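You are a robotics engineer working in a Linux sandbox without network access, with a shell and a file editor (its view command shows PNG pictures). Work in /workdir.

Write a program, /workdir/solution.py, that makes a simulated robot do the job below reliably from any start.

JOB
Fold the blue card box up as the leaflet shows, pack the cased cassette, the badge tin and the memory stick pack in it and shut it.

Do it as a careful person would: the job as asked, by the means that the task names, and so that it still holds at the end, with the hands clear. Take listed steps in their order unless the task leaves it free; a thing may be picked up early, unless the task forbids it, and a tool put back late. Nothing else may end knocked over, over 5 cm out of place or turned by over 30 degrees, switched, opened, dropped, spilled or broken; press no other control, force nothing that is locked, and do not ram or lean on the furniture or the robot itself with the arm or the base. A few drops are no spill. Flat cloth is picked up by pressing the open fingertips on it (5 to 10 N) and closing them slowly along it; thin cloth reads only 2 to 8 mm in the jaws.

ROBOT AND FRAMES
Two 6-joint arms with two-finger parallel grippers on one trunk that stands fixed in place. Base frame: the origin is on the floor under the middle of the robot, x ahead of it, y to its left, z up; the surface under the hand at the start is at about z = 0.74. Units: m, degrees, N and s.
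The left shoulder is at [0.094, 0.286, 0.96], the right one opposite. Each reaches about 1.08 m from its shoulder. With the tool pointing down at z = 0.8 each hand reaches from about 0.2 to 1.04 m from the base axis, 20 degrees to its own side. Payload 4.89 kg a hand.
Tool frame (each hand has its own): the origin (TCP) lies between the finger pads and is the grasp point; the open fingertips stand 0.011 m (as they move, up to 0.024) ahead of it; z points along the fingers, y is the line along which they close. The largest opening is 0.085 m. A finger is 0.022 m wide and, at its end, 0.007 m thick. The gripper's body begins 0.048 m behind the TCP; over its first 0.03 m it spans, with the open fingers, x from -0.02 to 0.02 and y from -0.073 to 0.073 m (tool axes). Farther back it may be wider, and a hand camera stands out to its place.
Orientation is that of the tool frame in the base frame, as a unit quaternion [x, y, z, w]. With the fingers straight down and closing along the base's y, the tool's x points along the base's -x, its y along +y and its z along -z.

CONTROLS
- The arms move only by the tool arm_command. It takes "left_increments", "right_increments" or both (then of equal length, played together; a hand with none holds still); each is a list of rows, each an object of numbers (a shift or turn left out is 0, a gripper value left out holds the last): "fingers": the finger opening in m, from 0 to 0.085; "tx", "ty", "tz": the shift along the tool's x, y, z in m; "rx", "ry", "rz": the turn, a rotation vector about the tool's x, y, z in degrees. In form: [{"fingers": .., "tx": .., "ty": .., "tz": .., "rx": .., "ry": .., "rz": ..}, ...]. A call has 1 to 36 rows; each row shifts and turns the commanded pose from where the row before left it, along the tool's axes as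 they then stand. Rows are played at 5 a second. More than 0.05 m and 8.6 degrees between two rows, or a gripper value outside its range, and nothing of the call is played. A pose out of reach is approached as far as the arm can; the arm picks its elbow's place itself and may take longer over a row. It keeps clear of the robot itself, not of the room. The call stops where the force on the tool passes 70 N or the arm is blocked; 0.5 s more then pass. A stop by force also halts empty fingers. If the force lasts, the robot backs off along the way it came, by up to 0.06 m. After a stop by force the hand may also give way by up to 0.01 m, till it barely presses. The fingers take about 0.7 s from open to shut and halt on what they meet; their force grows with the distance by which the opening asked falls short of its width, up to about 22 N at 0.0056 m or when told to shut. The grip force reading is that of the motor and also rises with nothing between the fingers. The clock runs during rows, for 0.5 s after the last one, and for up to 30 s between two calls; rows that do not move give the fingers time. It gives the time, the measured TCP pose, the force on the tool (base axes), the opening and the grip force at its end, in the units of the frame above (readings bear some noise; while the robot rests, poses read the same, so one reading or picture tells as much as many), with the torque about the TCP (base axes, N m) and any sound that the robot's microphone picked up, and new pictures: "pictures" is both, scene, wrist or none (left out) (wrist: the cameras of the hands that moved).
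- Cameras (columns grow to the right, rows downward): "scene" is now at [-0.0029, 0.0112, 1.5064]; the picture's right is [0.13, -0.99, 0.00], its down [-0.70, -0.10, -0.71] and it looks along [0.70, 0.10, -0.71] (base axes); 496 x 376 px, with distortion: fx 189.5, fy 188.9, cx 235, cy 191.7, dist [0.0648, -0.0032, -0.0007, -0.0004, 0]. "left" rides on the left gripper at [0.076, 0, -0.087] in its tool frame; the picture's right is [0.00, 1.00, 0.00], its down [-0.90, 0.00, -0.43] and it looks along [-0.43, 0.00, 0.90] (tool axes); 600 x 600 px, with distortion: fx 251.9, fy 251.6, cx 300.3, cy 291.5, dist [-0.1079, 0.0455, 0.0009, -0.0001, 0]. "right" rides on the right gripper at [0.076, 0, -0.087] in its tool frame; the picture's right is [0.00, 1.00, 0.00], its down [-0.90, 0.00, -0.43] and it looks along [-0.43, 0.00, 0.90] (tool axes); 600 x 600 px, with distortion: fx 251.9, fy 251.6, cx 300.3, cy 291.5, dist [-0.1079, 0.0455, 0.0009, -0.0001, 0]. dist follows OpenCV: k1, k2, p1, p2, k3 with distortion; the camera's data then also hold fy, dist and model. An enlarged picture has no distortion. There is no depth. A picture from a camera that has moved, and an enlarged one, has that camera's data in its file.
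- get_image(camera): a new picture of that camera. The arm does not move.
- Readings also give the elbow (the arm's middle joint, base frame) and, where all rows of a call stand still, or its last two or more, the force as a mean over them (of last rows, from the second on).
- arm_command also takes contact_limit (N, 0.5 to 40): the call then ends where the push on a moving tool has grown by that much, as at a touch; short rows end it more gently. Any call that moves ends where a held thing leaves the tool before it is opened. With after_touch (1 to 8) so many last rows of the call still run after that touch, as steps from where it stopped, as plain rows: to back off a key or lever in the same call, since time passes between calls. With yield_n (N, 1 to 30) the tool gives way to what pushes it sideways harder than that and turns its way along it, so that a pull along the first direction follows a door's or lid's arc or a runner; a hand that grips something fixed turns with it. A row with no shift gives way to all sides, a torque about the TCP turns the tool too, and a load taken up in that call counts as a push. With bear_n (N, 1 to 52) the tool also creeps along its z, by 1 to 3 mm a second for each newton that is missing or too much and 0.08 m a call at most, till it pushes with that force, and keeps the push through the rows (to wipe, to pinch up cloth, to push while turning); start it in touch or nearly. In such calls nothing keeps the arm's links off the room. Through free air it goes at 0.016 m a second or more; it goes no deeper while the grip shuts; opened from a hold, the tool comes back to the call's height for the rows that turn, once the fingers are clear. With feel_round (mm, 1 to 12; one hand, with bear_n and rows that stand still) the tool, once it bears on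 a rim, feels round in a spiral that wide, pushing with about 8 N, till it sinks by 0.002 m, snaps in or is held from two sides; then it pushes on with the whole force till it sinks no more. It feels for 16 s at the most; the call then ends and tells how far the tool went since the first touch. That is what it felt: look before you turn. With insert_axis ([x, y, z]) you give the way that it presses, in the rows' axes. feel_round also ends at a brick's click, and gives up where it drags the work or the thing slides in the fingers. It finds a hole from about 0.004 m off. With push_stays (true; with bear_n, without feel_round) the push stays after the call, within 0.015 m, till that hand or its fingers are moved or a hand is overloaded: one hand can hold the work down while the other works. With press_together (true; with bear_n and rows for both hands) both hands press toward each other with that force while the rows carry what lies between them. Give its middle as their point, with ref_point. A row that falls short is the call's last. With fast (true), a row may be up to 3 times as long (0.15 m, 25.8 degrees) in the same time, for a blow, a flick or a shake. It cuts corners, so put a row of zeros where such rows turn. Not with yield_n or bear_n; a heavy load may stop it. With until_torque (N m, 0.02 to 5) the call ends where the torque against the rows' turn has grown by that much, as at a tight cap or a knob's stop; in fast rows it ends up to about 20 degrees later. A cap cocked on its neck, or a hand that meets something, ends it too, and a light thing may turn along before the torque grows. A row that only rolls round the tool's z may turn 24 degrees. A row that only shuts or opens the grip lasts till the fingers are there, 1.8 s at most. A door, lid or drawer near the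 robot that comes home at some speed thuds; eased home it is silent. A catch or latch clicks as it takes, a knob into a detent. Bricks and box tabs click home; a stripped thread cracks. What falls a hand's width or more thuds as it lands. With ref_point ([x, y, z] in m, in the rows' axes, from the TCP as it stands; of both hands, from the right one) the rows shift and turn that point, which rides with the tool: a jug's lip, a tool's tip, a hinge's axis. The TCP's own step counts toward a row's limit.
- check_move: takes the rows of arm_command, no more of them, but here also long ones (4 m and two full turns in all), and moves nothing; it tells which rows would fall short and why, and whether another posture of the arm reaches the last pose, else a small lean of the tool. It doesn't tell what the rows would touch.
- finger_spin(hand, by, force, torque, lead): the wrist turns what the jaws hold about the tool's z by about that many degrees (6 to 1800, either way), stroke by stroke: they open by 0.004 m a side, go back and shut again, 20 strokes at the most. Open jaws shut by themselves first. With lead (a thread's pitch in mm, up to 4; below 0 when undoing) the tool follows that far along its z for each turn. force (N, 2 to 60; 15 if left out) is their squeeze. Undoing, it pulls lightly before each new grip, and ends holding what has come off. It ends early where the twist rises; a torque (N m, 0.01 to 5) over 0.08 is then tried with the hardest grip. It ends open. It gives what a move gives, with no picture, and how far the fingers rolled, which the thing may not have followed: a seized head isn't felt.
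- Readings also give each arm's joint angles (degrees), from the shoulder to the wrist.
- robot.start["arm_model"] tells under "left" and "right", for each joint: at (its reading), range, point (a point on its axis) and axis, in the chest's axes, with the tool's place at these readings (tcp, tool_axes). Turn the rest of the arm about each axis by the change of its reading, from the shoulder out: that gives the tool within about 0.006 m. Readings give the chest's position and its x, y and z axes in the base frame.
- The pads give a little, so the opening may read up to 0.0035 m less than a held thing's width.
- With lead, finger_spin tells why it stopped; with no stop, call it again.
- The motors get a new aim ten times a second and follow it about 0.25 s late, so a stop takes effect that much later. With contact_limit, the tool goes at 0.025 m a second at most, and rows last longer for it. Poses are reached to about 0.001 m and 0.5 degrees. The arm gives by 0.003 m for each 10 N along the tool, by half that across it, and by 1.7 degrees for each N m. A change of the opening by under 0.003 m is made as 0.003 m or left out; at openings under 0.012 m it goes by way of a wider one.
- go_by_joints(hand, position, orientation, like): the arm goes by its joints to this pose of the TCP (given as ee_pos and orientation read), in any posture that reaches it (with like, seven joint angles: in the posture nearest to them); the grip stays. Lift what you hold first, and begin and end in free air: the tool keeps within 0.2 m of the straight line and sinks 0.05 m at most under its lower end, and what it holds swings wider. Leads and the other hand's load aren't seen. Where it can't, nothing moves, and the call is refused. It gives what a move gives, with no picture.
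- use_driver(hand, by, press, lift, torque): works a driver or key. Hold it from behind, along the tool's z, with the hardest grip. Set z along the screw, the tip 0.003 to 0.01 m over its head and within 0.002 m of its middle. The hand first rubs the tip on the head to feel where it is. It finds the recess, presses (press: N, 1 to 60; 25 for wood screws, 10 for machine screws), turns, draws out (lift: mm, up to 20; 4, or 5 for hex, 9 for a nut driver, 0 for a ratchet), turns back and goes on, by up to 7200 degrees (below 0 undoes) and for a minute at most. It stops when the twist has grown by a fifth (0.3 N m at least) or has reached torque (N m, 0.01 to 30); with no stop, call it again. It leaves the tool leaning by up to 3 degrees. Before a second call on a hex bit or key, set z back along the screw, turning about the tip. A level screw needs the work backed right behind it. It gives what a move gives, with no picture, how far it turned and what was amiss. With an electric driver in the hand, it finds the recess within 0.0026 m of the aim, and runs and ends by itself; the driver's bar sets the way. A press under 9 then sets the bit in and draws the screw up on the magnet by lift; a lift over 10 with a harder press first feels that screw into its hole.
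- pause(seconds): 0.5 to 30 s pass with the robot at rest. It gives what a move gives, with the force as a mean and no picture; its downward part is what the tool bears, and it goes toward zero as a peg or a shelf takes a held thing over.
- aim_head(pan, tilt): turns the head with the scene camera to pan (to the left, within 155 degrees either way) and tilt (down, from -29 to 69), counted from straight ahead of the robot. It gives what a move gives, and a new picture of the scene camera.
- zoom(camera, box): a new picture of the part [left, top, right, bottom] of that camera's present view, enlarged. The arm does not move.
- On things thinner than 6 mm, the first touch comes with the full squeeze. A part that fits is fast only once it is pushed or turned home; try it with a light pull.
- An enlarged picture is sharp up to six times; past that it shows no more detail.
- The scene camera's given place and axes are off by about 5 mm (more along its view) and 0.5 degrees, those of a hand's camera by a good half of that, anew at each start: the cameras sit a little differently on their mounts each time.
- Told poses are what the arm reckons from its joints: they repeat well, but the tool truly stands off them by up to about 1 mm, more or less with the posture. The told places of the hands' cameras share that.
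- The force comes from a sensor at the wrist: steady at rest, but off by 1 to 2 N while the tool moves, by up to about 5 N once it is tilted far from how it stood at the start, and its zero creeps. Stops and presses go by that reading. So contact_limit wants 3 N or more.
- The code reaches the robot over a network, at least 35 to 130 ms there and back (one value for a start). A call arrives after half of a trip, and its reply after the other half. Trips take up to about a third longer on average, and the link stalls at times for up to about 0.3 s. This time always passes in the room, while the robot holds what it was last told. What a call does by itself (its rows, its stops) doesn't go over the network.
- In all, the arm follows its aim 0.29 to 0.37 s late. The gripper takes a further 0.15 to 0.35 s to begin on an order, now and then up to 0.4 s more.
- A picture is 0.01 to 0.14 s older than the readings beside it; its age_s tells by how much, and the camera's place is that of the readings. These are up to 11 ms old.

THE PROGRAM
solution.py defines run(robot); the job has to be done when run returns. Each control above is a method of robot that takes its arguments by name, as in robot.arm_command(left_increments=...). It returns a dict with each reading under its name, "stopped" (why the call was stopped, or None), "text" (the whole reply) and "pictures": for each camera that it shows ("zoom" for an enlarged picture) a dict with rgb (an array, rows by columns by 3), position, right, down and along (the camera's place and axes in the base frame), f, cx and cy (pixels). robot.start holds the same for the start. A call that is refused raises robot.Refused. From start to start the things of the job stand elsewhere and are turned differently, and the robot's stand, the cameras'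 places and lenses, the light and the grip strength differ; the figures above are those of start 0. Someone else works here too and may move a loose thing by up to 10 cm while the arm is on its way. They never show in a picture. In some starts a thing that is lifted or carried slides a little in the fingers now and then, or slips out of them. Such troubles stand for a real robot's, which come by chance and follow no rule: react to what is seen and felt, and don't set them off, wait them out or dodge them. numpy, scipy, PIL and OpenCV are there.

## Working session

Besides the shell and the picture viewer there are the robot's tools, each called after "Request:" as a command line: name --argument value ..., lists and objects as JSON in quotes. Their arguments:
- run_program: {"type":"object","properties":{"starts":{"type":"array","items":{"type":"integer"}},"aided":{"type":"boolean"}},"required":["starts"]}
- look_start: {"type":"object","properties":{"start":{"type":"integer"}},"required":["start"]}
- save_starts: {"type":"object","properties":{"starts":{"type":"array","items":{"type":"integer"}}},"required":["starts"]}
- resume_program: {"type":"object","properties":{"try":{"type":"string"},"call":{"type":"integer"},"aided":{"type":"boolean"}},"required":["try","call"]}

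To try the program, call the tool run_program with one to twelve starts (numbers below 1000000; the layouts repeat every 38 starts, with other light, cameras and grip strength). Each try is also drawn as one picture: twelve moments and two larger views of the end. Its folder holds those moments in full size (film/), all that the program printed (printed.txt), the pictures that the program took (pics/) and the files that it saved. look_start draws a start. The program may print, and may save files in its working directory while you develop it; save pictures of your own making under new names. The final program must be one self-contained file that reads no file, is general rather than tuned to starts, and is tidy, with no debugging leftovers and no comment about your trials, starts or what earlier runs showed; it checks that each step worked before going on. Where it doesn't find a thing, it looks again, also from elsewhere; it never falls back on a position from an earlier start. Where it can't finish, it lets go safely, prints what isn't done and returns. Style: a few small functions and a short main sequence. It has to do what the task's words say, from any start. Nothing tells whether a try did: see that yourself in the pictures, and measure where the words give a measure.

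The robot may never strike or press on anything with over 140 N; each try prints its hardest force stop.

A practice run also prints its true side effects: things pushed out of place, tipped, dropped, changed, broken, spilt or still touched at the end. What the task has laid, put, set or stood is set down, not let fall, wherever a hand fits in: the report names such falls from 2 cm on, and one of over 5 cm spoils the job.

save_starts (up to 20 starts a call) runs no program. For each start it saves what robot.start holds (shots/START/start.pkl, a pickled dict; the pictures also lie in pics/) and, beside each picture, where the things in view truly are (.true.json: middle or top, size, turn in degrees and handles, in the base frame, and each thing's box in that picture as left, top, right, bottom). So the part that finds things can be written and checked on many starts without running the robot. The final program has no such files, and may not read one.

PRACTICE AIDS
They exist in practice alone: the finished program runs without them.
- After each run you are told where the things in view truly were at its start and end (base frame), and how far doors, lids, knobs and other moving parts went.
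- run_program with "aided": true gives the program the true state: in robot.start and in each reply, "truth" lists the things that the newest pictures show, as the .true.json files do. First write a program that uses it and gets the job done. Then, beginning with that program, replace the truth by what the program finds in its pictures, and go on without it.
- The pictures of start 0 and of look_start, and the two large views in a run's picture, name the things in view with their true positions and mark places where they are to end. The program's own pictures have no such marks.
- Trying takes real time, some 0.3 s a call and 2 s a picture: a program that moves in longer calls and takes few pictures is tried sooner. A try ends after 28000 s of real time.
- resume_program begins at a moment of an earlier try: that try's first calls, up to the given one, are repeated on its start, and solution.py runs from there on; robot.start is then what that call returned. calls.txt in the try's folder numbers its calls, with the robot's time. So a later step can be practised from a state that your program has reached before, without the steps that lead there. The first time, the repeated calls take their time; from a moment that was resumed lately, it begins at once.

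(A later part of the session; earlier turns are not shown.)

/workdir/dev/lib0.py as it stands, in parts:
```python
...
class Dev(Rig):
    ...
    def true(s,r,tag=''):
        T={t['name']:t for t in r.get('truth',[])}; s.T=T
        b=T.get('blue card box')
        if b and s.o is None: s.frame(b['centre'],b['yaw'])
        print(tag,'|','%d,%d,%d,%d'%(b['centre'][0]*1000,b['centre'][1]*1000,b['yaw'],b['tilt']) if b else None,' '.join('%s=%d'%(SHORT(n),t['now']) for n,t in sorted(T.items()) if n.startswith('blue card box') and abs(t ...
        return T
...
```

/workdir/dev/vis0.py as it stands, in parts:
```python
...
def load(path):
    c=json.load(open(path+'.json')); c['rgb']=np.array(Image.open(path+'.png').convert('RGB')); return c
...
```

```bash
cd /workdir/dev; for f in e11 e12 e13 e14 e15 e16 e17 e18 e19; do echo "## $f"; cat $f.py; done; cat vis0.py; cat ik.py; cat lay.py; cat mont.py; cat lg.sh lg2.sh mk.sh
```

```text
## e11
def run(robot):
    g=Dev(robot)
    fold_side(g,1,over=151,wait=12)
    g.move(left=([0.6,0.25,0.95],DOWN))
    slide(g,'right',1,(0.604,-0.115),-90)
    fold_side(g,-1,over=151,wait=12); fold_ears(g,1,wait=5); fold_ears(g,-1,wait=5)
## e12
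def run(robot):
    g=Dev(robot); refit(g)
    precrease(g); refit(g)
    slide(g,'right',1,(0.574,-0.115),-90)
    front_up(g); refit(g); tuck(g)
## e13
def run(robot):
    g=Dev(robot); g.frame((0.574,-0.114),-90); g.cmd['right']=g.tip(20,55,-10,g.tool(90,22,60))[:2]; refit(g)
    S=lambda t:g.both(t,w=50,at=(0,-80,20))
    p,R=g.cmd['left']
    RP=g.tool(90,30,0)
    P=lambda z:g.tip(65,-73,z+5.5,RP)
    g.move(right=g.tip(20,55,30,g.tool(90,22,60)),step=0.01)
    g.move(right=[g.tip(60,40,90,RP),P(70)]); S('over')
    for z in (52,48,44,40,36,32):
        g.move(right=P(z),step=0.002); S(z)
    hold(g,2)
    g.move(left=[(None,None,0.035)]*4); S('open')
    g.move(left=(p+Z*0.1,R));g.move(right=P(100),step=0.01); g.move(left=g.tip(-200,-70,150,R)); S('clear')
## e14
def run(robot):
    g=Dev(robot); refit(g)
    back_up(g,(0.509,-0.115))
## e15
def run(robot):
    g=Dev(robot); g.snap(w=70,at=(0,60,0)); lidfit(g)
    fold_flap(g,'right',0,(93,207),37.3,128,over=170)
    lidfit(g); fold_flap(g,'left',180,(-93,207),37.3,128,over=170)
    lidfit(g); fold_flap(g,'right',90,(0,265.5),37.8,125,F=26,over=170,hl=10,press=-15)
## e16
def run(robot):
    g=Dev(robot); g.snap(w=70,at=(0,60,0)); lidfit(g)
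    tip_back(g,(0.574,-0.115)); refit(g)
    close_lid(g,g.ang('back wall'))
## e17
def run(robot):
    g=Dev(robot); g.snap(w=70,at=(0,60,0)); lidfit(g)
    fold_flap(g,'right',0,(93,207),37.3,128,over=95,wait=1)
    lidfit(g); fold_flap(g,'left',180,(-93,207),37.3,128,over=95,wait=1)
    lidfit(g); fold_flap(g,'right',90,(0,265.5),37.8,125,F=26,over=172,hl=10,press=-15)
    lidfit(g); tip_back(g,(0.574,-0.115)); refit(g)
    lid_up(g); refit(g); shut(g)
## e18
def run(robot):
    g=Dev(robot); refit(g)
    pack_cassette(g)
    pack_flat(g,'badge tin',-42,30,0,51,10)
    pack_flat(g,'memory stick pack',-42,-25,-90,34,10)
    g.move(left=g.tip(-200,0,200,g.tool(0))); g.both('end',w=50)
## e19
def run(robot):
    g=Dev(robot); refit(g)
    lid_up(g); shut(g)
import numpy as np, cv2, json
from PIL import Image
def load(path):
    c=json.load(open(path+'.json')); c['rgb']=np.array(Image.open(path+'.png').convert('RGB')); return c
def project(c,P):
    d=P-np.array(c['position'])
    z=d@np.array(c['along']); x=d@np.array(c['right'])/z; y=d@np.array(c['down'])/z
    if c.get('dist') is not None:
        k1,k2,p1,p2,k3=c['dist']; r=x*x+y*y; g=1+r*(k1+r*(k2+r*k3))
        x,y=x*g+2*p1*x*y+p2*(r+2*x*x), y*g+p1*(r+2*y*y)+2*p2*x*y
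    return np.stack([c['f']*x+c['cx'],c.get('fy',c['f'])*y+c['cy']],-1)
def rect(c,o,yaw,z,ur,vr,res):
    u=np.array([np.cos(np.radians(yaw)),np.sin(np.radians(yaw)),0]); v=np.array([-u[1],u[0],0])
    U,V=np.meshgrid(np.arange(ur[0],ur[1],res),np.arange(vr[1],vr[0],-res))
    P=np.array([o[0],o[1],z])+U[...,None]*u+V[...,None]*v
    m=project(c,P).astype(np.float32)
    return cv2.remap(c['rgb'],m[...,0],m[...,1],cv2.INTER_LINEAR)
def grid(im,ur,vr,res,st=0.01):
    im=im.copy(); o=im.copy()
    for k in range(int(np.ceil(ur[0]/st)),int(ur[1]/st)+1):
        x=int(round((k*st-ur[0])/res)); cv2.line(o,(x,0),(x,im.shape[0]),(255,255,0) if k%5 else (255,0,0),1)
        if k%2==0: cv2.putText(im,str(k*10),(x-12,12),0,0.4,(255,255,255),1);cv2.putText(o,str(k*10),(x-12,12),0,0.4,(255,255,255),1)
    for k in range(int(np.ceil(vr[0]/st)),int(vr[1]/st)+1):
        y=int(round((vr[1]-k*st)/res)); cv2.line(o,(0,y),(im.shape[1],y),(255,255,0) if k%5 else (255,0,0),1)
        if k%2==0: cv2.putText(im,str(k*10),(0,y+4),0,0.4,(255,255,255),1);cv2.putText(o,str(k*10),(0,y+4),0,0.4,(255,255,255),1)
    return cv2.addWeighted(im,0.8,o,0.2,0)
import numpy as np, pickle
from scipy.spatial.transform import Rotation as Rot
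M=pickle.load(open('/workdir/shots/17/start.pkl','rb'))['arm_model']
J=[0,1,3,4,5,6]
def fk(h,q):
    m=M[h]; R=np.eye(3); t=np.zeros(3); ax=[];pt=[]
    for j,a in zip(J,q):
        w=np.array(m['axis'][j]); p=np.array(m['point'][j])
        ax.append(R@w); pt.append(R@p+t)
        Q=Rot.from_rotvec(w*np.radians(a-m['at'][j])).as_matrix()
        t=t+R@(p-Q@p); R=R@Q
    return R@np.array(m['tcp'])+t+[0,0,0.96],R@np.array(m['tool_axes']).T,np.array(ax),np.array(pt)+[0,0,0.96]
def ik(h,p,R,q=None):
    q=np.array([M[h]['at'][j] for j in J]) if q is None else np.array(q,float)
    lo,hi=np.array([M[h]['range'][j] for j in J]).T
    for i in range(200):
        P,Q,ax,pt=fk(h,q); e=np.r_[p-P,0.3*Rot.from_matrix(R@Q.T).as_rotvec()]
        if np.linalg.norm(e)<2e-4: break
        Jm=np.vstack([np.cross(ax,P-pt).T,0.3*ax.T])
        dq=np.degrees(Jm.T@np.linalg.solve(Jm@Jm.T+1e-4*np.eye(6),e)); q=np.clip(q+dq*min(1,10/np.abs(dq).max()),lo,hi)
    return q,np.linalg.norm(e)
if __name__=='__main__':
    D=np.diag([-1.,1,-1])
    for z in (0.76,0.85,0.9,0.95,1.0,1.05):
        out=[]
        for x in np.arange(0.8,1.1,0.005):
            q,e=ik('right',np.array([x,-0.42,z]),D)
            if e>1e-3 or q[2]<15: break
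        print(z,round(x-0.06,3),q.round())
import sys; sys.path.insert(0,'dev')
from vis0 import *
half=[(91.5,-172.5),(94.5,-128.3),(98.7,-122),(98.7,-76.5),(100.5,-76),(100.5,-132.5),(130.5,-132.5),(140.7,-112),(142,-73.5),(142,73.5),(140.7,105),(130.5,125.5),(93,128),(100,130),(108,135),(117,144),(125,158),(130.3,169),(130.3,245),(93,259),(87.7,265.5),(77,303.3)]
out=np.array(half+[(-u,v) for u,v in half[::-1]])/1000
ims=[]
for s in range(20):
    c=load('shots/%d/pics/000_scene'%s); T=json.load(open('shots/%d/pics/000_scene.true.json'%s))
    T=T if isinstance(T,list) else T.get('things',T); T={t['name']:t for t in T}
    im=rect(c,(0,0),-90,0.74,(-0.55,0.65),(0.3,1.15),0.003)
    px=lambda p:np.c_[(-p[:,1]+0.55)/0.003,(1.15-p[:,0])/0.003].astype(np.int32)
    b=T['blue card box']; a=np.radians(b['yaw']); R=np.array([[np.cos(a),-np.sin(a)],[np.sin(a),np.cos(a)]])
    cv2.polylines(im,[px(out@R.T+b['centre'][:2])],True,(255,255,0),1)
    cv2.putText(im,'%d yaw %d'%(s,b['yaw']),(5,275),0,0.6,(255,255,255),2)
    ims.append(im[:283,:400])
Image.fromarray(np.vstack([np.hstack(ims[i:i+4]) for i in range(0,20,4)])).save('pics/m.png')
import sys,glob
from PIL import Image, ImageDraw
# mont.py run kind cols width [indices]
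run=sorted(glob.glob('/workdir/runs/*'))[-1] if sys.argv[1]=='last' else glob.glob('/workdir/runs/%03d_*'%int(sys.argv[1]))[0]
fs=sorted(f for k in sys.argv[2].split(',') for f in glob.glob(run+'/pics/*_%s.png'%k))
cols=int(sys.argv[3]); w=int(sys.argv[4])
if len(sys.argv)>5:
    sel=sys.argv[5]
    fs=eval('fs[%s]'%sel) if ':' in sel else [fs[int(i)] for i in sel.split(',')]
ims=[Image.open(f).convert('RGB') for f in fs]
ims=[i.resize((w,int(i.height*w/i.width)),Image.LANCZOS) for i in ims]
h=max(i.height for i in ims)
W=Image.new('RGB',(w*cols,h*((len(ims)+cols-1)//cols)))
for k,(i,f) in enumerate(zip(ims,fs)):
    ImageDraw.Draw(i).text((3,3),f.split('/')[-1][:-4],fill=(255,255,0))
    W.paste(i,((k%cols)*w,(k//cols)*h))
W.save('/workdir/pics/m.png'); print(run,len(fs),W.size)
#!/bin/bash
d=$(ls -d /workdir/runs/* | tail -1); cat $(find $d -name log.txt)
#!/bin/bash
/workdir/dev/lg.sh | sed 's/fw=.. //; s/iw=.. //; s/[lr][bf]e=.. //g; s/[lr]s=.. //g; s/wt=..//' | cut -c1-330
#!/bin/bash
cd /workdir/dev; (cat "$@"; echo; echo 'run=quiet(run)') > ../solution.py
```

View /workdir/pics/m.png

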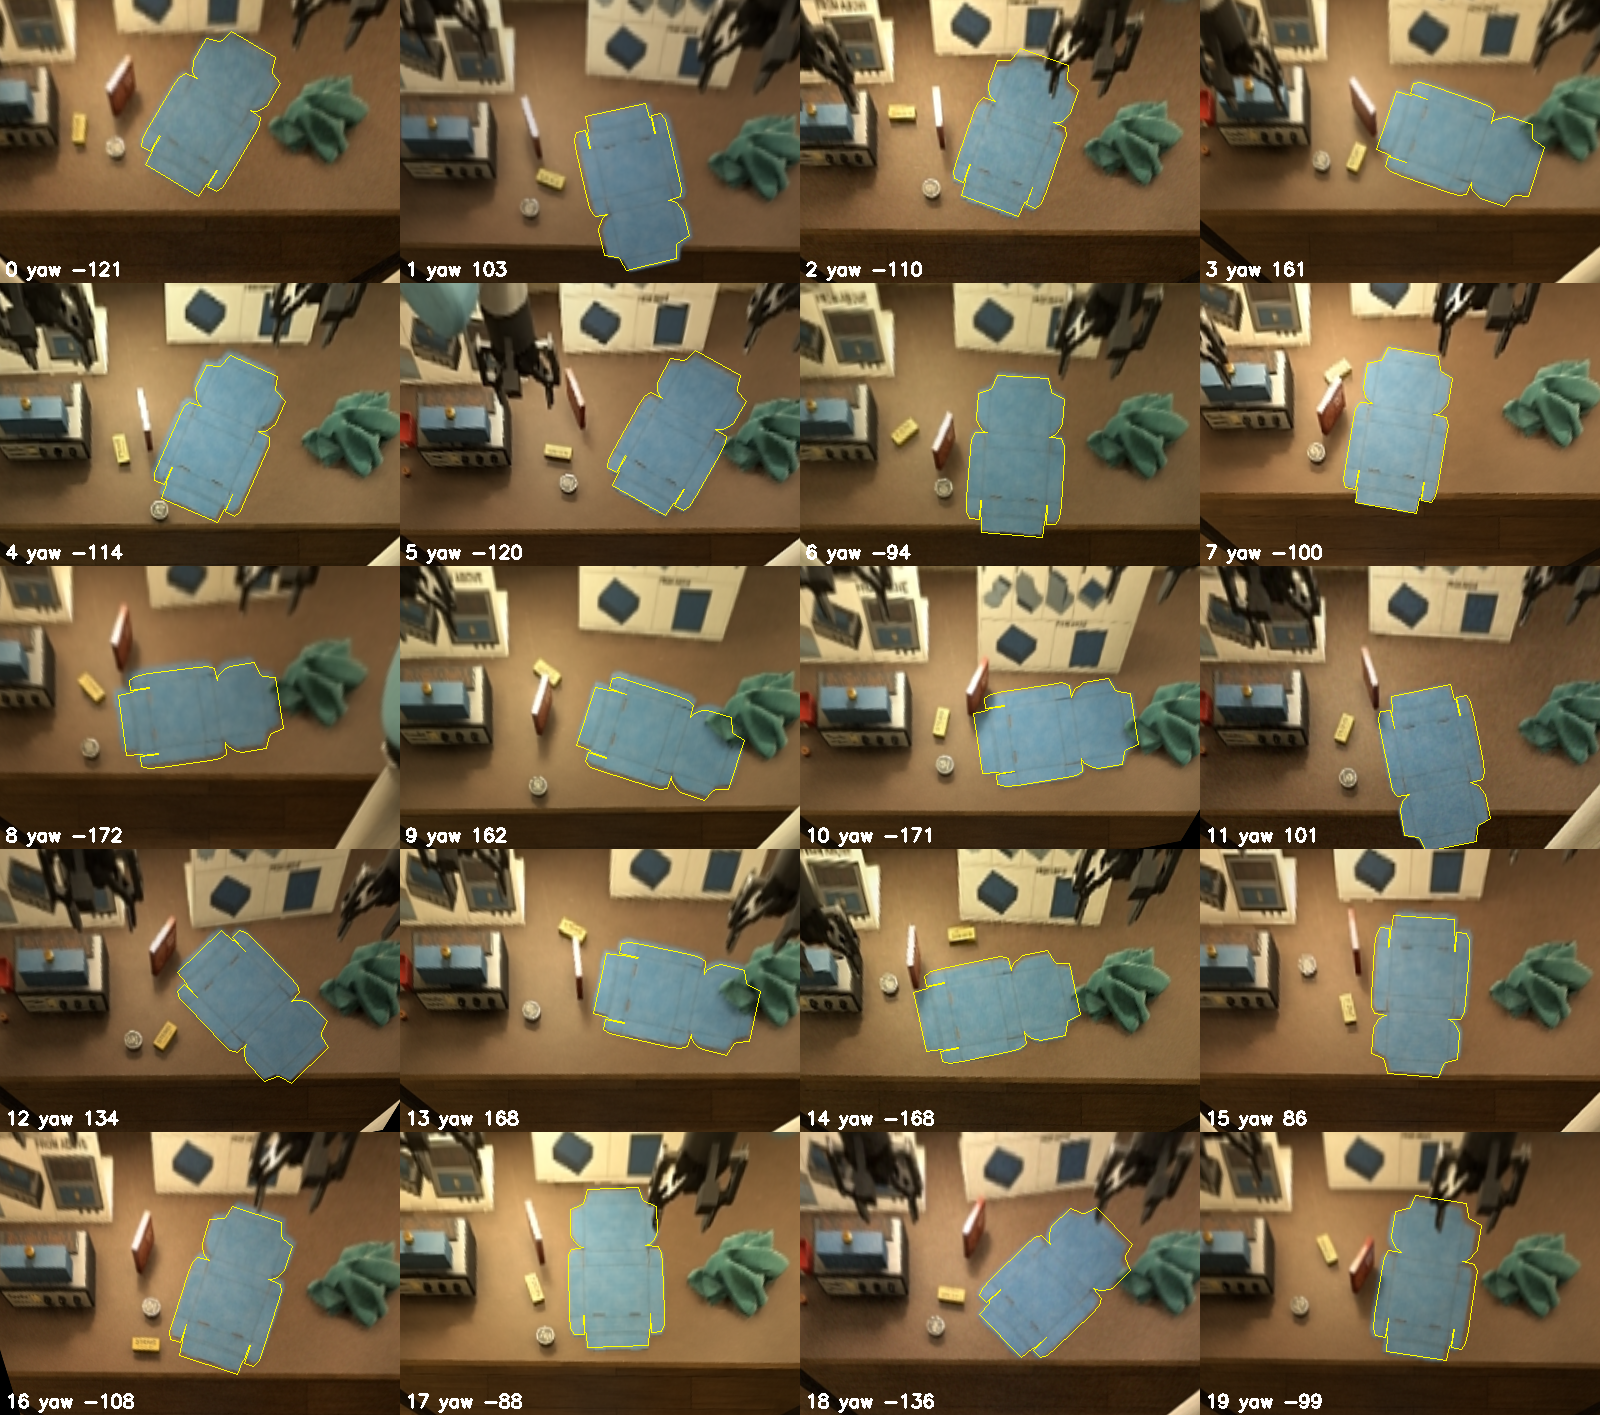

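```bash
cd /workdir; ls runs; grep -l dragged -r runs --include=log.txt; for f in $(grep -l dragged -r runs --include=log.txt); do echo $f; grep -B3 -A2 dragged $f | cut -c1-260 | head -20; done; ls runs/033_start17 runs/033_start17/*/ | head -60; cat shots/9/pics/000_scene.true.json | head -c 3500
```

```text
002_start0
003_start0
004_start0
005_start17
006_start17
007_start17
008_start17
009_start17
010_start17
011_start17
012_start17
013_start17
014_start17
015_start17
016_start17
017_start17
018_start17
019_start17
020_start17
021_start17
022_start17
023_start17
024_start17
025_start17
026_start17
027_start17
028_start17
029_start17
030_start17
031_start17
032_start17
033_start17
runs/013_start17/log.txt
runs/013_start17/log.txt
 | ([0.678, -0.099, 0.741], -88.0, 0) 
press L[-351.6,-66.5,199.3]F[0.8,0.1,0.0]w85 R[0.2,30.8,2.6]F[0.6,-3.9,9.0]w86
dragged L[-365.1,-9.5,199.1]F[0.5,0.1,0.0]w85 R[0.3,32.0,2.4]F[-0.8,3.7,7.5]w86
dragged | ([0.626, -0.111, 0.741], -87.0, 0) 
hold L[-34.5,0.6,5.6]F[-4.3,-6.6,38.9]w86 R[163.5,0.3,0.2]F[-0.8,0.0,1.4]w0
push 21 L[-34.7,0.7,5.5]F[-5.1,-6.0,38.8]w86 R[151.5,0.3,0.3]F[19.2,0.6,1.2]w0
runs/033_start17:
calls.txt
film
film.png
log.txt
pics
printed.txt
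solution.py

runs/033_start17/film/:
00_532s.png
01_532s.png
02_532s.png
03_532s.png
04_561s.png
05_561s.png
06_591s.png
07_591s.png
08_638s.png
09_638s.png
10_668s.png
11_668s.png

runs/033_start17/pics/:
349_zoom.json
349_zoom.png
350_scene.json
350_scene.png
355_zoom.json
355_zoom.png
357_zoom.json
357_zoom.png
360_zoom.json
360_zoom.png
367_zoom.json
367_zoom.png
372_zoom.json
372_zoom.png
374_zoom.json
374_zoom.png
383_zoom.json
383_zoom.png
387_zoom.json
387_zoom.png
390_zoom.json
390_zoom.png
393_zoom.json
393_zoom.png
395_zoom.json
395_zoom.png
397_zoom.json
397_zoom.png
399_zoom.json
399_zoom.png
402_zoom.json
402_zoom.png
405_zoom.json
405_zoom.png
408_zoom.json
408_zoom.png
{"time_s": 0.0, "things": [{"name": "blue card box", "centre": [0.646, -0.172, 0.742], "size": [0.193, 0.153, 0.003], "yaw": 162.0, "tilt": 0, "foot_top_z": [0.74, 0.744], "box": [248, 168, 294, 209]}, {"name": "cased cassette", "centre": [0.687, 0.114, 0.775], "size": [0.109, 0.07, 0.017], "yaw": -18.0, "tilt": 90, "foot_top_z": [0.74, 0.81], "box": [196, 162, 211, 191]}, {"name": "blue card box inside", "top": [0.645, -0.174, 0.744], "size": [0.166, 0.116], "yaw": 162.0}, {"name": "badge tin", "centre": [0.476, 0.132, 0.749], "size": [0.051, 0.051, 0.018], "yaw": -93.0, "tilt": 0, "foot_top_z": [0.74, 0.758], "box": [190, 215, 204, 229]}, {"name": "memory stick pack", "centre": [0.803, 0.103, 0.748], "size": [0.078, 0.034, 0.017], "yaw": 52.0, "tilt": 0, "foot_top_z": [0.74, 0.757], "box": [200, 155, 218, 169]}, {"name": "cover nut", "centre": [0.654, 0.39, 0.855], "size": [0.024, 0.024, 0.014], "yaw": -90.0, "tilt": 0, "foot_top_z": [0.848, 0.862], "box": [125, 166, 133, 173]}, {"name": "head cover", "centre": [0.654, 0.39, 0.827], "size": [0.17, 0.056, 0.042], "yaw": -90.0, "tilt": 0, "foot_top_z":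 [0.806, 0.848], "box": [105, 165, 156, 184]}, {"name": "tape echo mix knob", "centre": [0.6, 0.306, 0.778], "handles": [[0.599, 0.306, 0.778]], "moves": "turns", "axis": [1.0, 0.0, 0.0], "pivot": [0.606, 0.306, 0.778], "now": 135.0, "shut_open": [0.0, 270.0], "box": [152, 189, 157, 195]}, {"name": "tape echo repeat knob", "centre": [0.6, 0.348, 0.778], "handles": [[0.599, 0.348, 0.778]], "moves": "turns", "axis": [1.0, 0.0, 0.0], "pivot": [0.606, 0.348, 0.778], "now": 135.0, "shut_open": [0.0, 270.0], "box": [141, 190, 147, 196]}, {"name": "tape echo time knob", "centre": [0.6, 0.39, 0.778], "handles": [[0.599, 0.39, 0.778]], "moves": "turns", "axis": [1.0, 0.0, 0.0], "pivot": [0.606, 0.39, 0.778], "now": 135.0, "shut_open": [0.0, 270.0], "box": [130, 190, 136, 196]}, {"name": "tape echo", "centre": [0.689, 0.39, 0.8], "size": [0.25, 0.165, 0.121], "yaw": -90.0, "tilt": 0, "foot_top_z": [0.74, 0.861], "box": [98, 158, 172, 197]}, {"name": "blue card box left back ear", "centre": [0.727, -0.303, 0.743], "handles": [[0.713, -0.319, 0.743]], "moves": "turns", "axis": [-0.95, 0.32, 0.0], "pivot": [0.736, -0.28, 0.743], "now": -0.0, "shut_open": [90.0, 0.0], "box": [293, 168, 306, 177]}, {"name": "blue card box back wall", "centre": [0.614, -0.266, 0.743], "moves": "turns", "axis": [-0.95, 0.32, 0.0], "pivot": [0.621, -0.245, 0.742], "now": 0.1, "shut_open": [90.0, 0.0], "box": [286, 175, 304, 211]}, {"name": "blue card box left lid wing", "centre": [0.687, -0.393, 0.743], "handles": [[0.695, -0.406, 0.744]], "moves": "turns", "axis": [-0.32, -0.95, 0.01], "pivot": [0.672, -0.385, 0.743], "now": -0.0, "shut_open": [90.0, 0.0], "box": [305, 173, 325, 180]}, {"name": "blue card box lid", "centre": [0.585, -0.356, 0.743], "moves": "turns", "axis": [-0.95, 0.32, 0.0], "pivot": [0.607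, -0.288, 0.743], "now": -0.0, "shut_open": [90.0, 0.0], "box": [298, 177, 338, 220]}, {"name": "blue card box left side", "centre": [0.759, -0.21, 0.743], "moves": "turns", "axis": [-0.32, -0.95, 0.0], "pivot": [0.737, -0.203, 0.743], "now": -0.0, "shut_open": [90.0, 0.0], "box": [260, 162, 294, 174]}]}
```

```bash
cd /workdir; grep -n "drag(" runs/013_start17/solution.py; cat runs/033_start17/pics/349_zoom.json; python3 - <<'E'
from PIL import Image
import glob
def pick(run,k):
    fs=sorted(glob.glob('runs/%s_*/pics/*_zoom.png'%run)); return fs[k]
fs=[pick('018',-1),pick('025',-1),pick('026',-1),pick('030',-1),pick('033',2),pick('033',-1)]
ims=[Image.open(f).convert('RGB') for f in fs]; print([i.size for i in ims],fs)
w,h=ims[0].size
W=Image.new('RGB',(w*3,h*2))
for k,i in enumerate(ims): W.paste(i,((k%3)*w,(k//3)*h))
W.save('pics/m.png')
E
```

```text
134:def drag(g,c,yaw,at=(0,30)):
187:    drag(g,(0.609,-0.115),-90)
{"position": [-0.0045, 0.0022, 1.5027], "right": [0.025, -0.9997, 0.0001], "down": [-0.7384, -0.0185, -0.6741], "along": [0.6738, 0.0168, -0.7387], "f": 1074.9, "cx": 101.3, "cy": 102.4, "age_s": 0.026}[(496, 375), (496, 375), (496, 375), (496, 375), (496, 375), (496, 375)] ['runs/018_start17/pics/101_zoom.png', 'runs/025_start17/pics/193_zoom.png', 'runs/026_start17/pics/223_zoom.png', 'runs/030_start17/pics/346_zoom.png', 'runs/033_start17/pics/357_zoom.png', 'runs/033_start17/pics/410_zoom.png']
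```

View /workdir/pics/m.png

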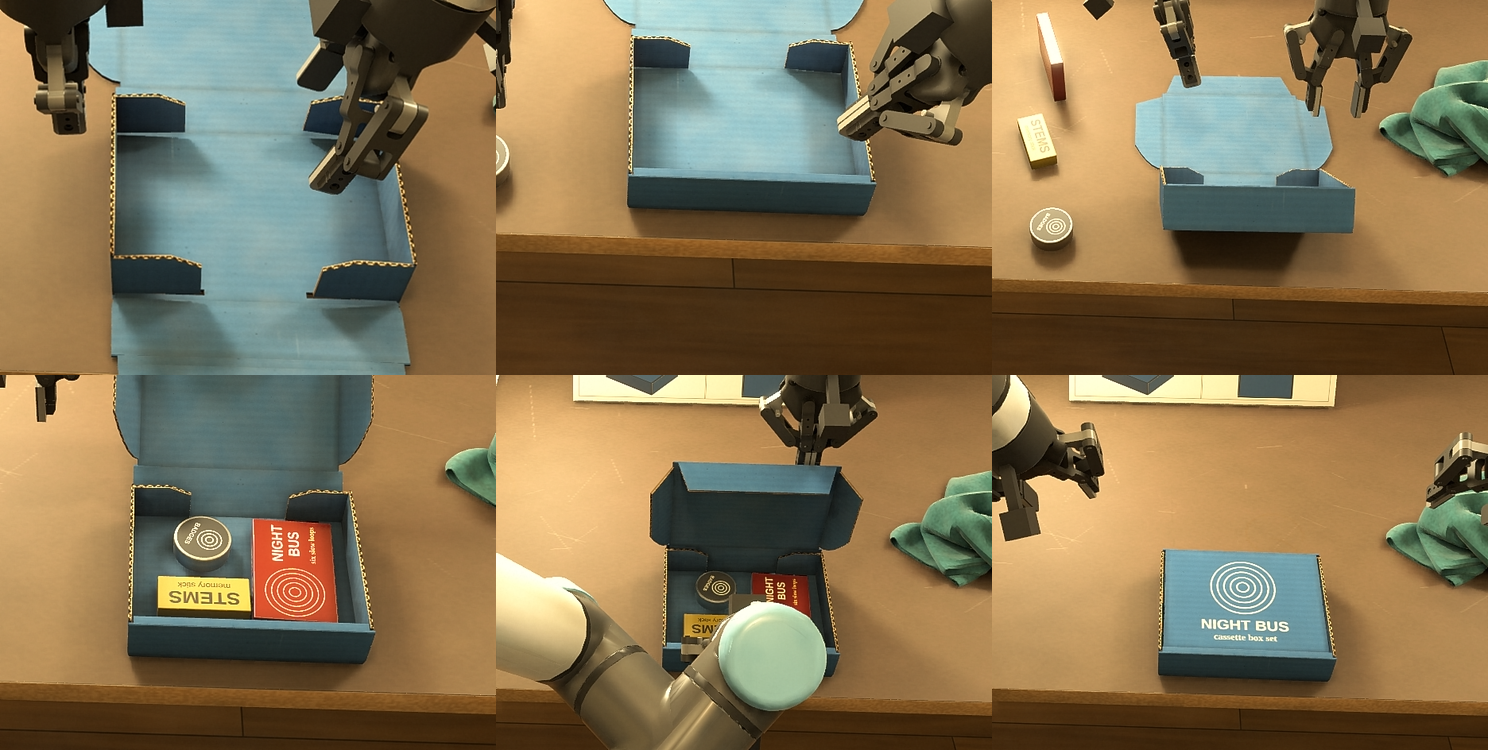

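```bash
cd /workdir; grep -h "stopped:" runs/*/log.txt | sed 's/[0-9.]\+/N/g' | sort | uniq -c | sort -rn | head; grep -h "NOTE" runs/*/log.txt | sed 's/[0-9.]\+/N/g' | sort | uniq -c | sort -rn | head; grep -h -i "line" runs/*/calls.txt | head -3; tail -3 runs/033_start17/calls.txt | cut -c1-300; python3 - <<'E'
import json,numpy as np
for s in range(20):
    T=json.load(open('shots/%d/pics/000_scene.true.json'%s))['things']; T={t['name']:t for t in T}
    e=T['tape echo']['centre']; dx,dy=e[0]-0.789,e[1]-0.49
    print(s,'edge %.0f dy %.0f'%(519+dx*1000,dy*1000),*['%s(%.0f,%.0f,%.0f)'%(n[:4],T[n]['centre'][0]*1000-519-dx*1000,T[n]['centre'][1]*1000-dy*1000,T[n]['yaw']) for n in ('blue card box','cased cassette','badge tin','memory stick pack') if n in T],[n for n in T if not n.startswith(('blue','cased','badge','memory','tape','cover','head'))] if s in (0,3,5) else '')
import pickle
S=pickle.load(open('shots/5/start.pkl','rb')); print({k:(v if k not in('pictures','arm_model','text') else '') for k,v in S.items()}); print({k:v for k,v in S['pictures']['left'].items() if k!='rgb'})
E
```

```text
     19    stopped: stopped in row N (left hand): the held thing left the tool; the commanded pose is now the measured o
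      3    stopped: stopped in row N (right hand): the held thing left the tool; the commanded pose is now the measured 
      3    stopped: stopped in row N (left hand): the force on the tool passed its limit at N N (the readings
      2    stopped: stopped in row N (left hand): the held thing left the tool; the commanded pose is now the 
      1    stopped: stopped in row N (right hand): the held thing left the tool; the commanded pose is now the
      1    stopped: stopped in row N (right hand): the force on the tool passed its limit at N N (the readings are from
      4    NOTE stops so far: N, the hardest at N N
      1    NOTE right hand out of reach, approached as far as the arm can: row N (row N: joint N at its end (N is at the shoulder); short by N m and N degrees)
354 637.8 s zoom
355 668.4 s pause
356 668.5 s zoom
0 edge 519 dy 0 blue(237,-55,-121) case(328,172,-33) badg(175,195,-175) memo(232,303,-4) ['cracked pinch roller', 'teal t-shirt']
1 edge 419 dy -100 blue(233,-35,103) case(307,255,18) badg(99,265,70) memo(184,205,70) Traceback (most recent call last):
  File "<stdin>", line 4, in <module>
KeyError: 'tape echo'
```

```bash
cd /workdir; python3 - <<'E'
import json,numpy as np
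for s in range(20):
    T={}
    for c in ('left','right','scene'):
        T.update({t['name']:t for t in json.load(open('shots/%d/pics/000_%s.true.json'%(s,c)))['things']})
    if 'tape echo' in T: e=T['tape echo']['centre']; dx,dy=e[0]-0.789,e[1]-0.49
    else: dx=dy=0; print('?',end='')
    print(s,'edge %.0f dy %.0f'%(519+dx*1000,dy*1000),*['%s(%.0f,%.0f,%.0f)'%(n[:4],T[n]['centre'][0]*1000-519-dx*1000,T[n]['centre'][1]*1000-dy*1000,T[n]['yaw']) for n in ('blue card box','cased cassette','badge tin','memory stick pack','cracked pinch roller') if n in T],[(n,T[n].get('centre'),T[n].get('size')) for n in T if not n.startswith(('blue','cased','badge','memory','tape','cover','head'))] if s in (3,) else '')
import pickle
S=pickle.load(open('shots/5/start.pkl','rb')); print({k:(v if k not in('pictures','arm_model','text') else '') for k,v in S.items()}); print({k:v for k,v in S['pictures']['left'].items() if k!='rgb'})
for s in range(20):
    S=pickle.load(open('shots/%d/start.pkl'%s,'rb')); print(np.round(S['left_ee_pos'],2),np.round(S['left_orientation'],1),np.round(S['right_ee_pos'],2),np.round(S['right_orientation'],1),S['head pan, tilt'],round(S['pictures']['scene']['f']))
E
```

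```text
0 edge 519 dy 0 blue(237,-55,-121) case(328,172,-33) badg(175,195,-175) memo(232,303,-4) crac(171,680,-90) 
1 edge 419 dy -100 blue(233,-35,103) case(307,255,18) badg(99,265,70) memo(184,205,70) 
?2 edge 519 dy 0 blue(175,-80,-110) case(249,123,5) badg(63,150,-16) memo(291,238,88) 
3 edge 519 dy -150 blue(213,-23,161) case(265,205,34) badg(132,334,-104) memo(144,229,-23) []
?4 edge 519 dy 0 blue(106,-88,-114) case(170,101,11) badg(-68,63,-107) memo(111,174,13) 
?5 edge 519 dy 0 blue(128,-253,-120) case(255,20,21) badg(29,44,-18) memo(124,74,80) 
6 edge 419 dy -50 blue(147,-47,-94) case(214,162,-23) badg(100,167,96) memo(266,282,-49) 
7 edge 519 dy -100 blue(126,62,-100) case(222,247,-31) badg(110,296,-29) memo(351,233,127) crac(171,680,-90) 
?8 edge 519 dy 0 blue(177,12,-172) case(354,161,-17) badg(63,261,-68) memo(239,257,-137) 
9 edge 419 dy -100 blue(227,-72,162) case(268,214,-18) badg(57,232,-93) memo(384,203,52) 
10 edge 419 dy -150 blue(225,-4,-171) case(334,169,-26) badg(127,266,-11) memo(255,277,-12) 
11 edge 419 dy -150 blue(188,4,101) case(356,182,17) badg(86,248,-173) memo(234,259,-21) 
?12 edge 519 dy 0 blue(200,-168,134) case(292,52,-35) badg(45,145,3) memo(58,50,-35) 
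13 edge 469 dy -150 blue(241,-68,168) case(277,159,5) badg(177,297,-53) memo(412,175,-119) 
?14 edge 519 dy 0 blue(148,21,-168) case(269,204,-3) badg(215,283,134) memo(366,69,95) 
15 edge 469 dy -50 blue(304,-61,86) case(349,138,9) badg(308,278,110) memo(184,159,-167) 
16 edge 419 dy -100 blue(195,-28,-108) case(345,219,-20) badg(182,199,-15) memo(75,214,-92) 
?17 edge 519 dy 0 blue(159,-99,-88) case(290,136,17) badg(16,109,157) memo(155,143,-160) 
?18 edge 519 dy 0 blue(139,-175,-136) case(305,19,-26) badg(39,135,97) memo(134,87,83) 
19 edge 469 dy -50 blue(180,-76,-99) case(249,101,-29) badg(150,288,-119) memo(321,207,25) 
{'stopped': None, 'text': '', 'time_s': 0.0, 'left_ee_pos': [0.5495, 0.1125, 0.9882], 'left_orientation': [-0.001, 1.0, 0.0, 0.0], 'left_wrist_force': [0.0, 0.0, 0.0], 'left_torque': [0.0, 0.0, 0.0], 'left_width': 0.0853, 'left_gripper_force': 0.1, 'left_joint angles': [18.7, 13.3, 0.0, 98.2, 111.5, 90.0, 18.8], 'left_elbow': [0.1499, 0.3821, 1.3739], 'right_ee_pos': [0.6111, -0.3655, 1.03], 'right_orientation': [-0.001, 1.0, -0.002, 0.001], 'right_wrist_force': [0.0, 0.0, 0.0], 'right_torque': [0.0, 0.0, 0.0], 'right_width': 0.0853, 'right_gripper_force': 0.1, 'right_joint angles': [-8.3, 8.2, 0.0, 97.9, 106.2, 90.2, -8.4], 'right_elbow': [0.1209, -0.4219, 1.3811], 'chest position': [-0.0, 0.0001, 0.9599], 'chest axes': [[1.0, 0.0004, 0.0], [-0.0004, 1.0, 0.0], [0.0, 0.0, 1.0]], 'head pan, tilt': [-8.5, 47.6], 'pictures': '', 'arm_model': ''}
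{'position': array([0.4733, 0.112 , 1.0738]), 'right': array([-3.0e-04,  1.0e+00, -1.3e-03]), 'down': array([9.035e-01, 8.000e-04, 4.287e-01]), 'along': array([ 0.4287, -0.001 , -0.9035]), 'f': 251.9, 'cx': 300.3, 'cy': 291.5, 'fy': 251.6, 'dist': array([-1.079e-01,  4.550e-02,  9.000e-04, -1.000e-04,  0.000e+00]), 'model': 'radial', 'age_s': 0.031}
[0.67 0.43 0.97] [ 0.  1. -0.  0.] [ 0.61 -0.25  1.05] [ 0.  1.  0. -0.] [7.7, 45.0] 190
[0.63 0.25 1.01] [0. 1. 0. 0.] [ 0.51 -0.24  1.07] [0. 1. 0. 0.] [-1.8, 49.9] 190
[0.49 0.28 1.07] [-0.  1. -0.  0.] [ 0.57 -0.18  1.03] [0. 1. 0. 0.] [2.0, 46.7] 209
[0.57 0.26 0.99] [-0.  1.  0.  0.] [ 0.61 -0.35  1.02] [0. 1. 0. 0.] [-16.1, 45.9] 206
[0.52 0.21 1.06] [0. 1. 0. 0.] [ 0.62 -0.23  1.02] [0. 1. 0. 0.] [1.2, 51.7] 190
[0.55 0.11 0.99] [-0.  1.  0.  0.] [ 0.61 -0.37  1.03] [-0.  1. -0.  0.] [-8.5, 47.6] 188
[0.67 0.39 1.04] [0. 1. 0. 0.] [ 0.53 -0.19  1.04] [0. 1. 0. 0.] [8.8, 52.6] 192
[0.57 0.36 1.  ] [0. 1. 0. 0.] [ 0.54 -0.15  1.08] [0. 1. 0. 0.] [4.1, 47.1] 209
[0.5  0.35 1.08] [ 0.  1. -0.  0.] [ 0.68 -0.18  1.  ] [0. 1. 0. 0.] [-10.1, 40.2] 179
[0.58 0.28 1.04] [-0.  1.  0.  0.] [ 0.67 -0.31  1.06] [-0.  1.  0.  0.] [-1.1, 49.9] 233
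[0.58 0.22 1.08] [0. 1. 0. 0.] [ 0.64 -0.26  1.06] [-0.  1.  0.  0.] [7.5, 38.7] 255
[0.58 0.17 1.04] [-0.  1.  0.  0.] [ 0.68 -0.34  0.98] [-0.  1.  0.  0.] [-2.7, 48.5] 210
[0.54 0.14 1.07] [0. 1. 0. 0.] [ 0.62 -0.38  0.98] [0. 1. 0. 0.] [7.5, 39.4] 250
[0.63 0.19 1.03] [-0.  1.  0.  0.] [ 0.56 -0.35  1.01] [0. 1. 0. 0.] [-16.1, 47.8] 223
[0.51 0.3  1.01] [0. 1. 0. 0.] [ 0.56 -0.21  1.06] [0. 1. 0. 0.] [9.1, 46.8] 225
[0.69 0.31 1.05] [0. 1. 0. 0.] [ 0.66 -0.27  1.06] [0. 1. 0. 0.] [-0.7, 44.6] 199
[0.66 0.24 1.05] [0. 1. 0. 0.] [ 0.53 -0.18  1.06] [0. 1. 0. 0.] [-16.7, 45.7] 246
[0.63 0.24 1.04] [0. 1. 0. 0.] [ 0.57 -0.18  1.02] [0. 1. 0. 0.] [1.4, 47.6] 218
[0.58 0.17 1.01] [0. 1. 0. 0.] [ 0.6  -0.29  1.01] [0. 1. 0. 0.] [-8.9, 48.8] 212
[0.62 0.27 1.04] [0. 1. 0. 0.] [ 0.54 -0.16  1.04] [-0.  1. -0.  0.] [-0.2, 47.5] 236
```

```bash
mkdir -p /workdir/src; cd /workdir/src; cat > a_core.py <<'E'
"""Fold the blue card box, pack the cassette, the badge tin and the memory stick pack, and shut it.

Lengths are in mm and angles in degrees. The box's frame has its origin on the table under the
middle of the base, with u to the right and v toward the lid. Card springs back, so every crease
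is bent past its goal, held there, and then measured with the scene camera.
"""
from collections import namedtuple

import cv2
import numpy as np
from scipy.optimize import least_squares
from scipy.spatial.transform import Rotation

X, Y, Z = np.eye(3)
LEFT, RIGHT = -1, 1
NAME = {LEFT: 'left', RIGHT: 'right'}
CARD = 3.0                       # thickness of the card
WIDE = 85                        # the jaws' largest opening
FINGER = 10.3                    # half the width of a finger
STIFF_ALONG, STIFF_ACROSS = 3.3, 2.7      # N for each mm that a pressed fingertip is overdriven

Pose = namedtuple('Pose', 'position rotation opening', defaults=(None, None, None))


class Trouble(Exception):
    """A step cannot be finished."""


# ------------------------------------------------------------------ geometry

def cos(angle):
    return np.cos(np.radians(angle))


def sin(angle):
    return np.sin(np.radians(angle))


def unit(vector):
    return vector / np.linalg.norm(vector, axis=-1, keepdims=True)


def turn(axis, angle):
    return Rotation.from_rotvec(np.multiply(axis, angle), degrees=True).as_matrix()


def nearest(angle, reference, period=360):
    return reference + (angle - reference + period / 2) % period - period / 2


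def attitude(spin=0, lean=0, toward=0):
    """Fingers down, the hand's back leaning toward an azimuth (0: +u, 90: +v).

    At spin 0 the jaws close along u and the camera is on the -v side; at +90 it is on the +u side.
    """
    return turn(turn(Z, toward) @ Y, lean) @ turn(Z, spin + 90) @ np.diag([-1.0, 1, -1])


def finger_reach(opening):
    """How far the fingertips stand ahead of the tool point at this opening."""
    return np.sqrt(57.15 ** 2 - (opening / 2 - 5.5) ** 2) - 32.6


class Frame:
    """A level frame on the table."""

    def __init__(self, origin, yaw):
        self.origin, self.yaw, self.axes = np.array(origin, float), yaw, turn(Z, yaw)

    def point(self, u, v, z=0):
        return self.origin + self.axes @ [u, v, z]

    def local(self, point):
        return (point - self.origin) @ self.axes

    def tip(self, u, v, z, held, opening=0, shaped=None):
        """The pose that puts the fingertips (as they stand at the opening `shaped`) at u, v, z."""
        rotation = self.axes @ held
        reach = finger_reach(opening if shaped is None else shaped)
        return Pose(self.point(u, v, z) - rotation[:, 2] * reach, rotation, opening)


def raised(pose, height):
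    return pose._replace(position=pose.position + Z * height)


# ------------------------------------------------------------------ arms

class Arms:
    """Drives the hands through absolute poses and keeps the robot's last reply."""

    def __init__(self, robot):
        self.robot, self.reply, self.heard = robot, robot.start, ''
        self.take_stock()

    def take_stock(self):
        self.aim = {hand: self.pose(hand) for hand in NAME}

    def pose(self, hand):
        return Pose(1000 * np.array(self.reply[NAME[hand] + '_ee_pos']),
                    Rotation.from_quat(self.reply[NAME[hand] + '_orientation']).as_matrix())

    def force(self, hand):
        return np.array(self.reply[NAME[hand] + '_wrist_force'])

    def opening(self, hand):
        return 1000 * self.reply[NAME[hand] + '_width']

    def fingertip(self, hand):
        position, rotation, _ = self.pose(hand)
        return position + rotation[:, 2] * finger_reach(self.opening(hand))

    def wait(self, seconds):
        self.reply = self.robot.pause(seconds=seconds)

    def grip(self, hand, opening):
        self.move({hand: [Pose(opening=opening)] * 3})

    def rows(self, paths, step, twist):
        """Split the hands' waypoints into rows of equal number that are short enough."""
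        rows, at = {hand: [] for hand in paths}, dict(self.aim)
        for i in range(max(map(len, paths.values()))):
            legs = {}
            for hand, path in paths.items():
                goal = path[i] if i < len(path) else Pose()
                shift = 0 * Z if goal.position is None else goal.position - at[hand].position
                swing = 0 * Z if goal.rotation is None else Rotation.from_matrix(
                    goal.rotation @ at[hand].rotation.T).as_rotvec(degrees=True)
                legs[hand] = shift, swing, goal.opening
            count = int(np.ceil(max(max(np.linalg.norm(shift) / step, np.linalg.norm(swing) / twist, 0.5)
                                    for shift, swing, _ in legs.values()) - 1e-6))
            for hand, (shift, swing, opening) in legs.items():
                rows[hand] += [Pose(at[hand].position + shift * k, turn(swing, k) @ at[hand].rotation, opening)
                               for k in np.arange(1, count + 1) / count]
                at[hand] = rows[hand][-1]
        return rows

    def increments(self, hand, poses):
        result, at = [], self.aim[hand]
        for pose in poses:
            shift = (pose.position - at.position) @ at.rotation / 1000
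            swing = Rotation.from_matrix(at.rotation.T @ pose.rotation).as_rotvec(degrees=True)
            result.append(dict(zip(('tx', 'ty', 'tz', 'rx', 'ry', 'rz'), map(float, [*shift, *swing]))))
            if pose.opening is not None:
                result[-1]['fingers'] = float(np.clip(pose.opening, 0, WIDE)) / 1000
            at = pose
        return result

    def move(self, paths, step=40, twist=8, limit=None, carrying=False):
        """Move through the waypoints. Gives 'touch' at the force limit, 'lost' if the load goes, else None."""
        paths = {hand: [path] if isinstance(path, Pose) else list(path) for hand, path in paths.items()}
        rows, restarts = self.rows(paths, step, twist), 0
        options = {'contact_limit': limit} if limit else {}
        while any(rows.values()):
            now = {hand: poses[:36] for hand, poses in rows.items()}
            self.reply = self.robot.arm_command(pictures='none', **options, **{
                NAME[hand] + '_increments': self.increments(hand, poses) for hand, poses in now.items()})
            self.heard += ''.join(line for line in self.reply['text'].splitlines() if line.startswith('heard'))
            stop, aim = self.reply['stopped'], self.aim
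            if not stop:
                for hand, poses in now.items():
                    aim[hand], rows[hand] = poses[-1], rows[hand][36:]
                    if (NAME[hand] + ' hand out of reach' in self.reply['text']
                            and np.linalg.norm(self.pose(hand).position - poses[-1].position) > 4):
                        aim[hand] = self.pose(hand)
                continue
            self.take_stock()
            if 'held thing left' not in stop:
                if limit:
                    return 'touch'
                raise Trouble('an arm was stopped: ' + stop)
            if carrying:
                return 'lost'
            # Card that slides out from between open jaws also ends a call: go on from there.
            restarts += 1
            if restarts > 40:
                raise Trouble('an arm keeps being stopped: ' + stop)
            done = int(stop.split('row ')[1].split()[0].strip(':')) - 1
            rows = self.rows({hand: rows[hand][done:] if hand in rows else [aim[hand]] for hand in NAME}, 40, 8)
        return None
E
cat > ../dev/x1.py <<'E'
import pickle
def run(robot):
    a=Arms(robot); D=attitude(0)
    W=Frame([0,0,740],-90)
    home=lambda h:W.tip(h*500,300,300,D,WIDE)
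    a.move({h:home(h) for h in NAME})
    out={}
    r=robot.aim_head(pan=5,tilt=50); out['scene']=r['pictures']['scene']; T={t['name']:t for t in r['truth']}; out['truth']=T
    c=out['scene']
    def px(P):
        d=P/1000-c['position']; z=d@c['along']; return np.array([c['f']*(d@c['right'])/z+c['cx'],c['f']*(d@c['down'])/z+c['cy']])
    def zoom(P,w):
        u,v=px(P); w=w*c['f']/1000
        return robot.zoom(camera='scene',box=[max(0,int(u-w)),max(0,int(v-w*.76)),min(496,int(u+w)),min(376,int(v+w*.76))])['pictures']['zoom']
    out['wide']=zoom(np.array([660.,80,740]),680)
    out['items']=zoom(np.array([660.,200,740]),350)
    b=T['blue card box']; B=Frame([b['centre'][0]*1000,b['centre'][1]*1000,740],b['yaw'])
    out['zoom']=zoom(B.point(0,65),300)
    m=B.point(0,0)
    for k,s in enumerate((-90,0,90)):
        a.move({LEFT:W.tip(-m[1],m[0],130,attitude(s),WIDE)})
        out['hand%d'%k]=robot.get_image(camera='left')['pictures']['left']
    for n in ('cased cassette','badge tin','memory stick pack'):
        m=np.array(T[n]['centre'])*1000
        a.move({LEFT:W.tip(-m[1],min(m[0],820),140,D,WIDE)})
        r=robot.get_image(camera='left'); out[n]=r['pictures']['left']
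        print(n,m,[t['centre'] for t in r['truth'] if t['name']==n])
    a.move({LEFT:home(LEFT)})
    pickle.dump(out,open('data.pkl','wb'))
    def look(tag):
        t={t['name']:t for t in robot.get_image(camera='scene')['truth']}.get('blue card box')
        print(tag,t and (t['centre'],t['yaw']),'want',np.round(B.origin[:2]),round(B.yaw),'F',a.force(LEFT),a.force(RIGHT))
        return t
    t=look('start'); B=Frame([t['centre'][0]*1000,t['centre'][1]*1000,740],t['yaw'])
    def at(h,F,uv,z,w):
        p=F.point(*uv); return W.tip(-p[1],p[0],z,attitude(0,15,90-90*h),w)
    a.move({LEFT:at(LEFT,B,(0,0),100,0)}); a.move({LEFT:at(LEFT,B,(0,0),14,0)})
    print(a.move({LEFT:at(LEFT,B,(0,0),-8,0)},step=1,limit=4),a.reply['stopped'],a.fingertip(LEFT),a.force(LEFT))
    a.move({LEFT:at(LEFT,B,(0,0),1,0)},step=2); look('press')
    B=Frame(B.origin+[0,30,0],B.yaw); a.move({LEFT:at(LEFT,B,(0,0),1,0)},step=6); look('one hand')
    B=Frame(B.origin+[(60 if abs(B.yaw-100)<20 else -40),0,0],B.yaw); a.move({LEFT:at(LEFT,B,(0,0),1,0)},step=6); t=look('one hand')
    a.move({LEFT:at(LEFT,B,(0,0),60,0)})
    B=Frame([t['centre'][0]*1000,t['centre'][1]*1000,740],t['yaw'])
    s=1 if abs(B.yaw-100)<40 else -1
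    UV={LEFT:(s*60,-40),RIGHT:(-s*50,160)}
    for z,st in ((100,40),(14,40),(1,2)): a.move({h:at(h,B,UV[h],z,0) for h in NAME},step=st)
    look('press2'); mid=B.point(0,65); path={h:[] for h in NAME}
    for k in range(10):
        y=B.yaw+2; B=Frame(mid-turn(Z,y)@[0,65,0],y)
        for h in NAME: path[h].append(at(h,B,UV[h],1,0))
    a.move(path); look('turned')
    a.move({h:at(h,B,UV[h],100,0) for h in NAME}); look('end')
E
cd /workdir; cat src/a_core.py dev/x1.py > solution.py
```

```text
(no output)
```

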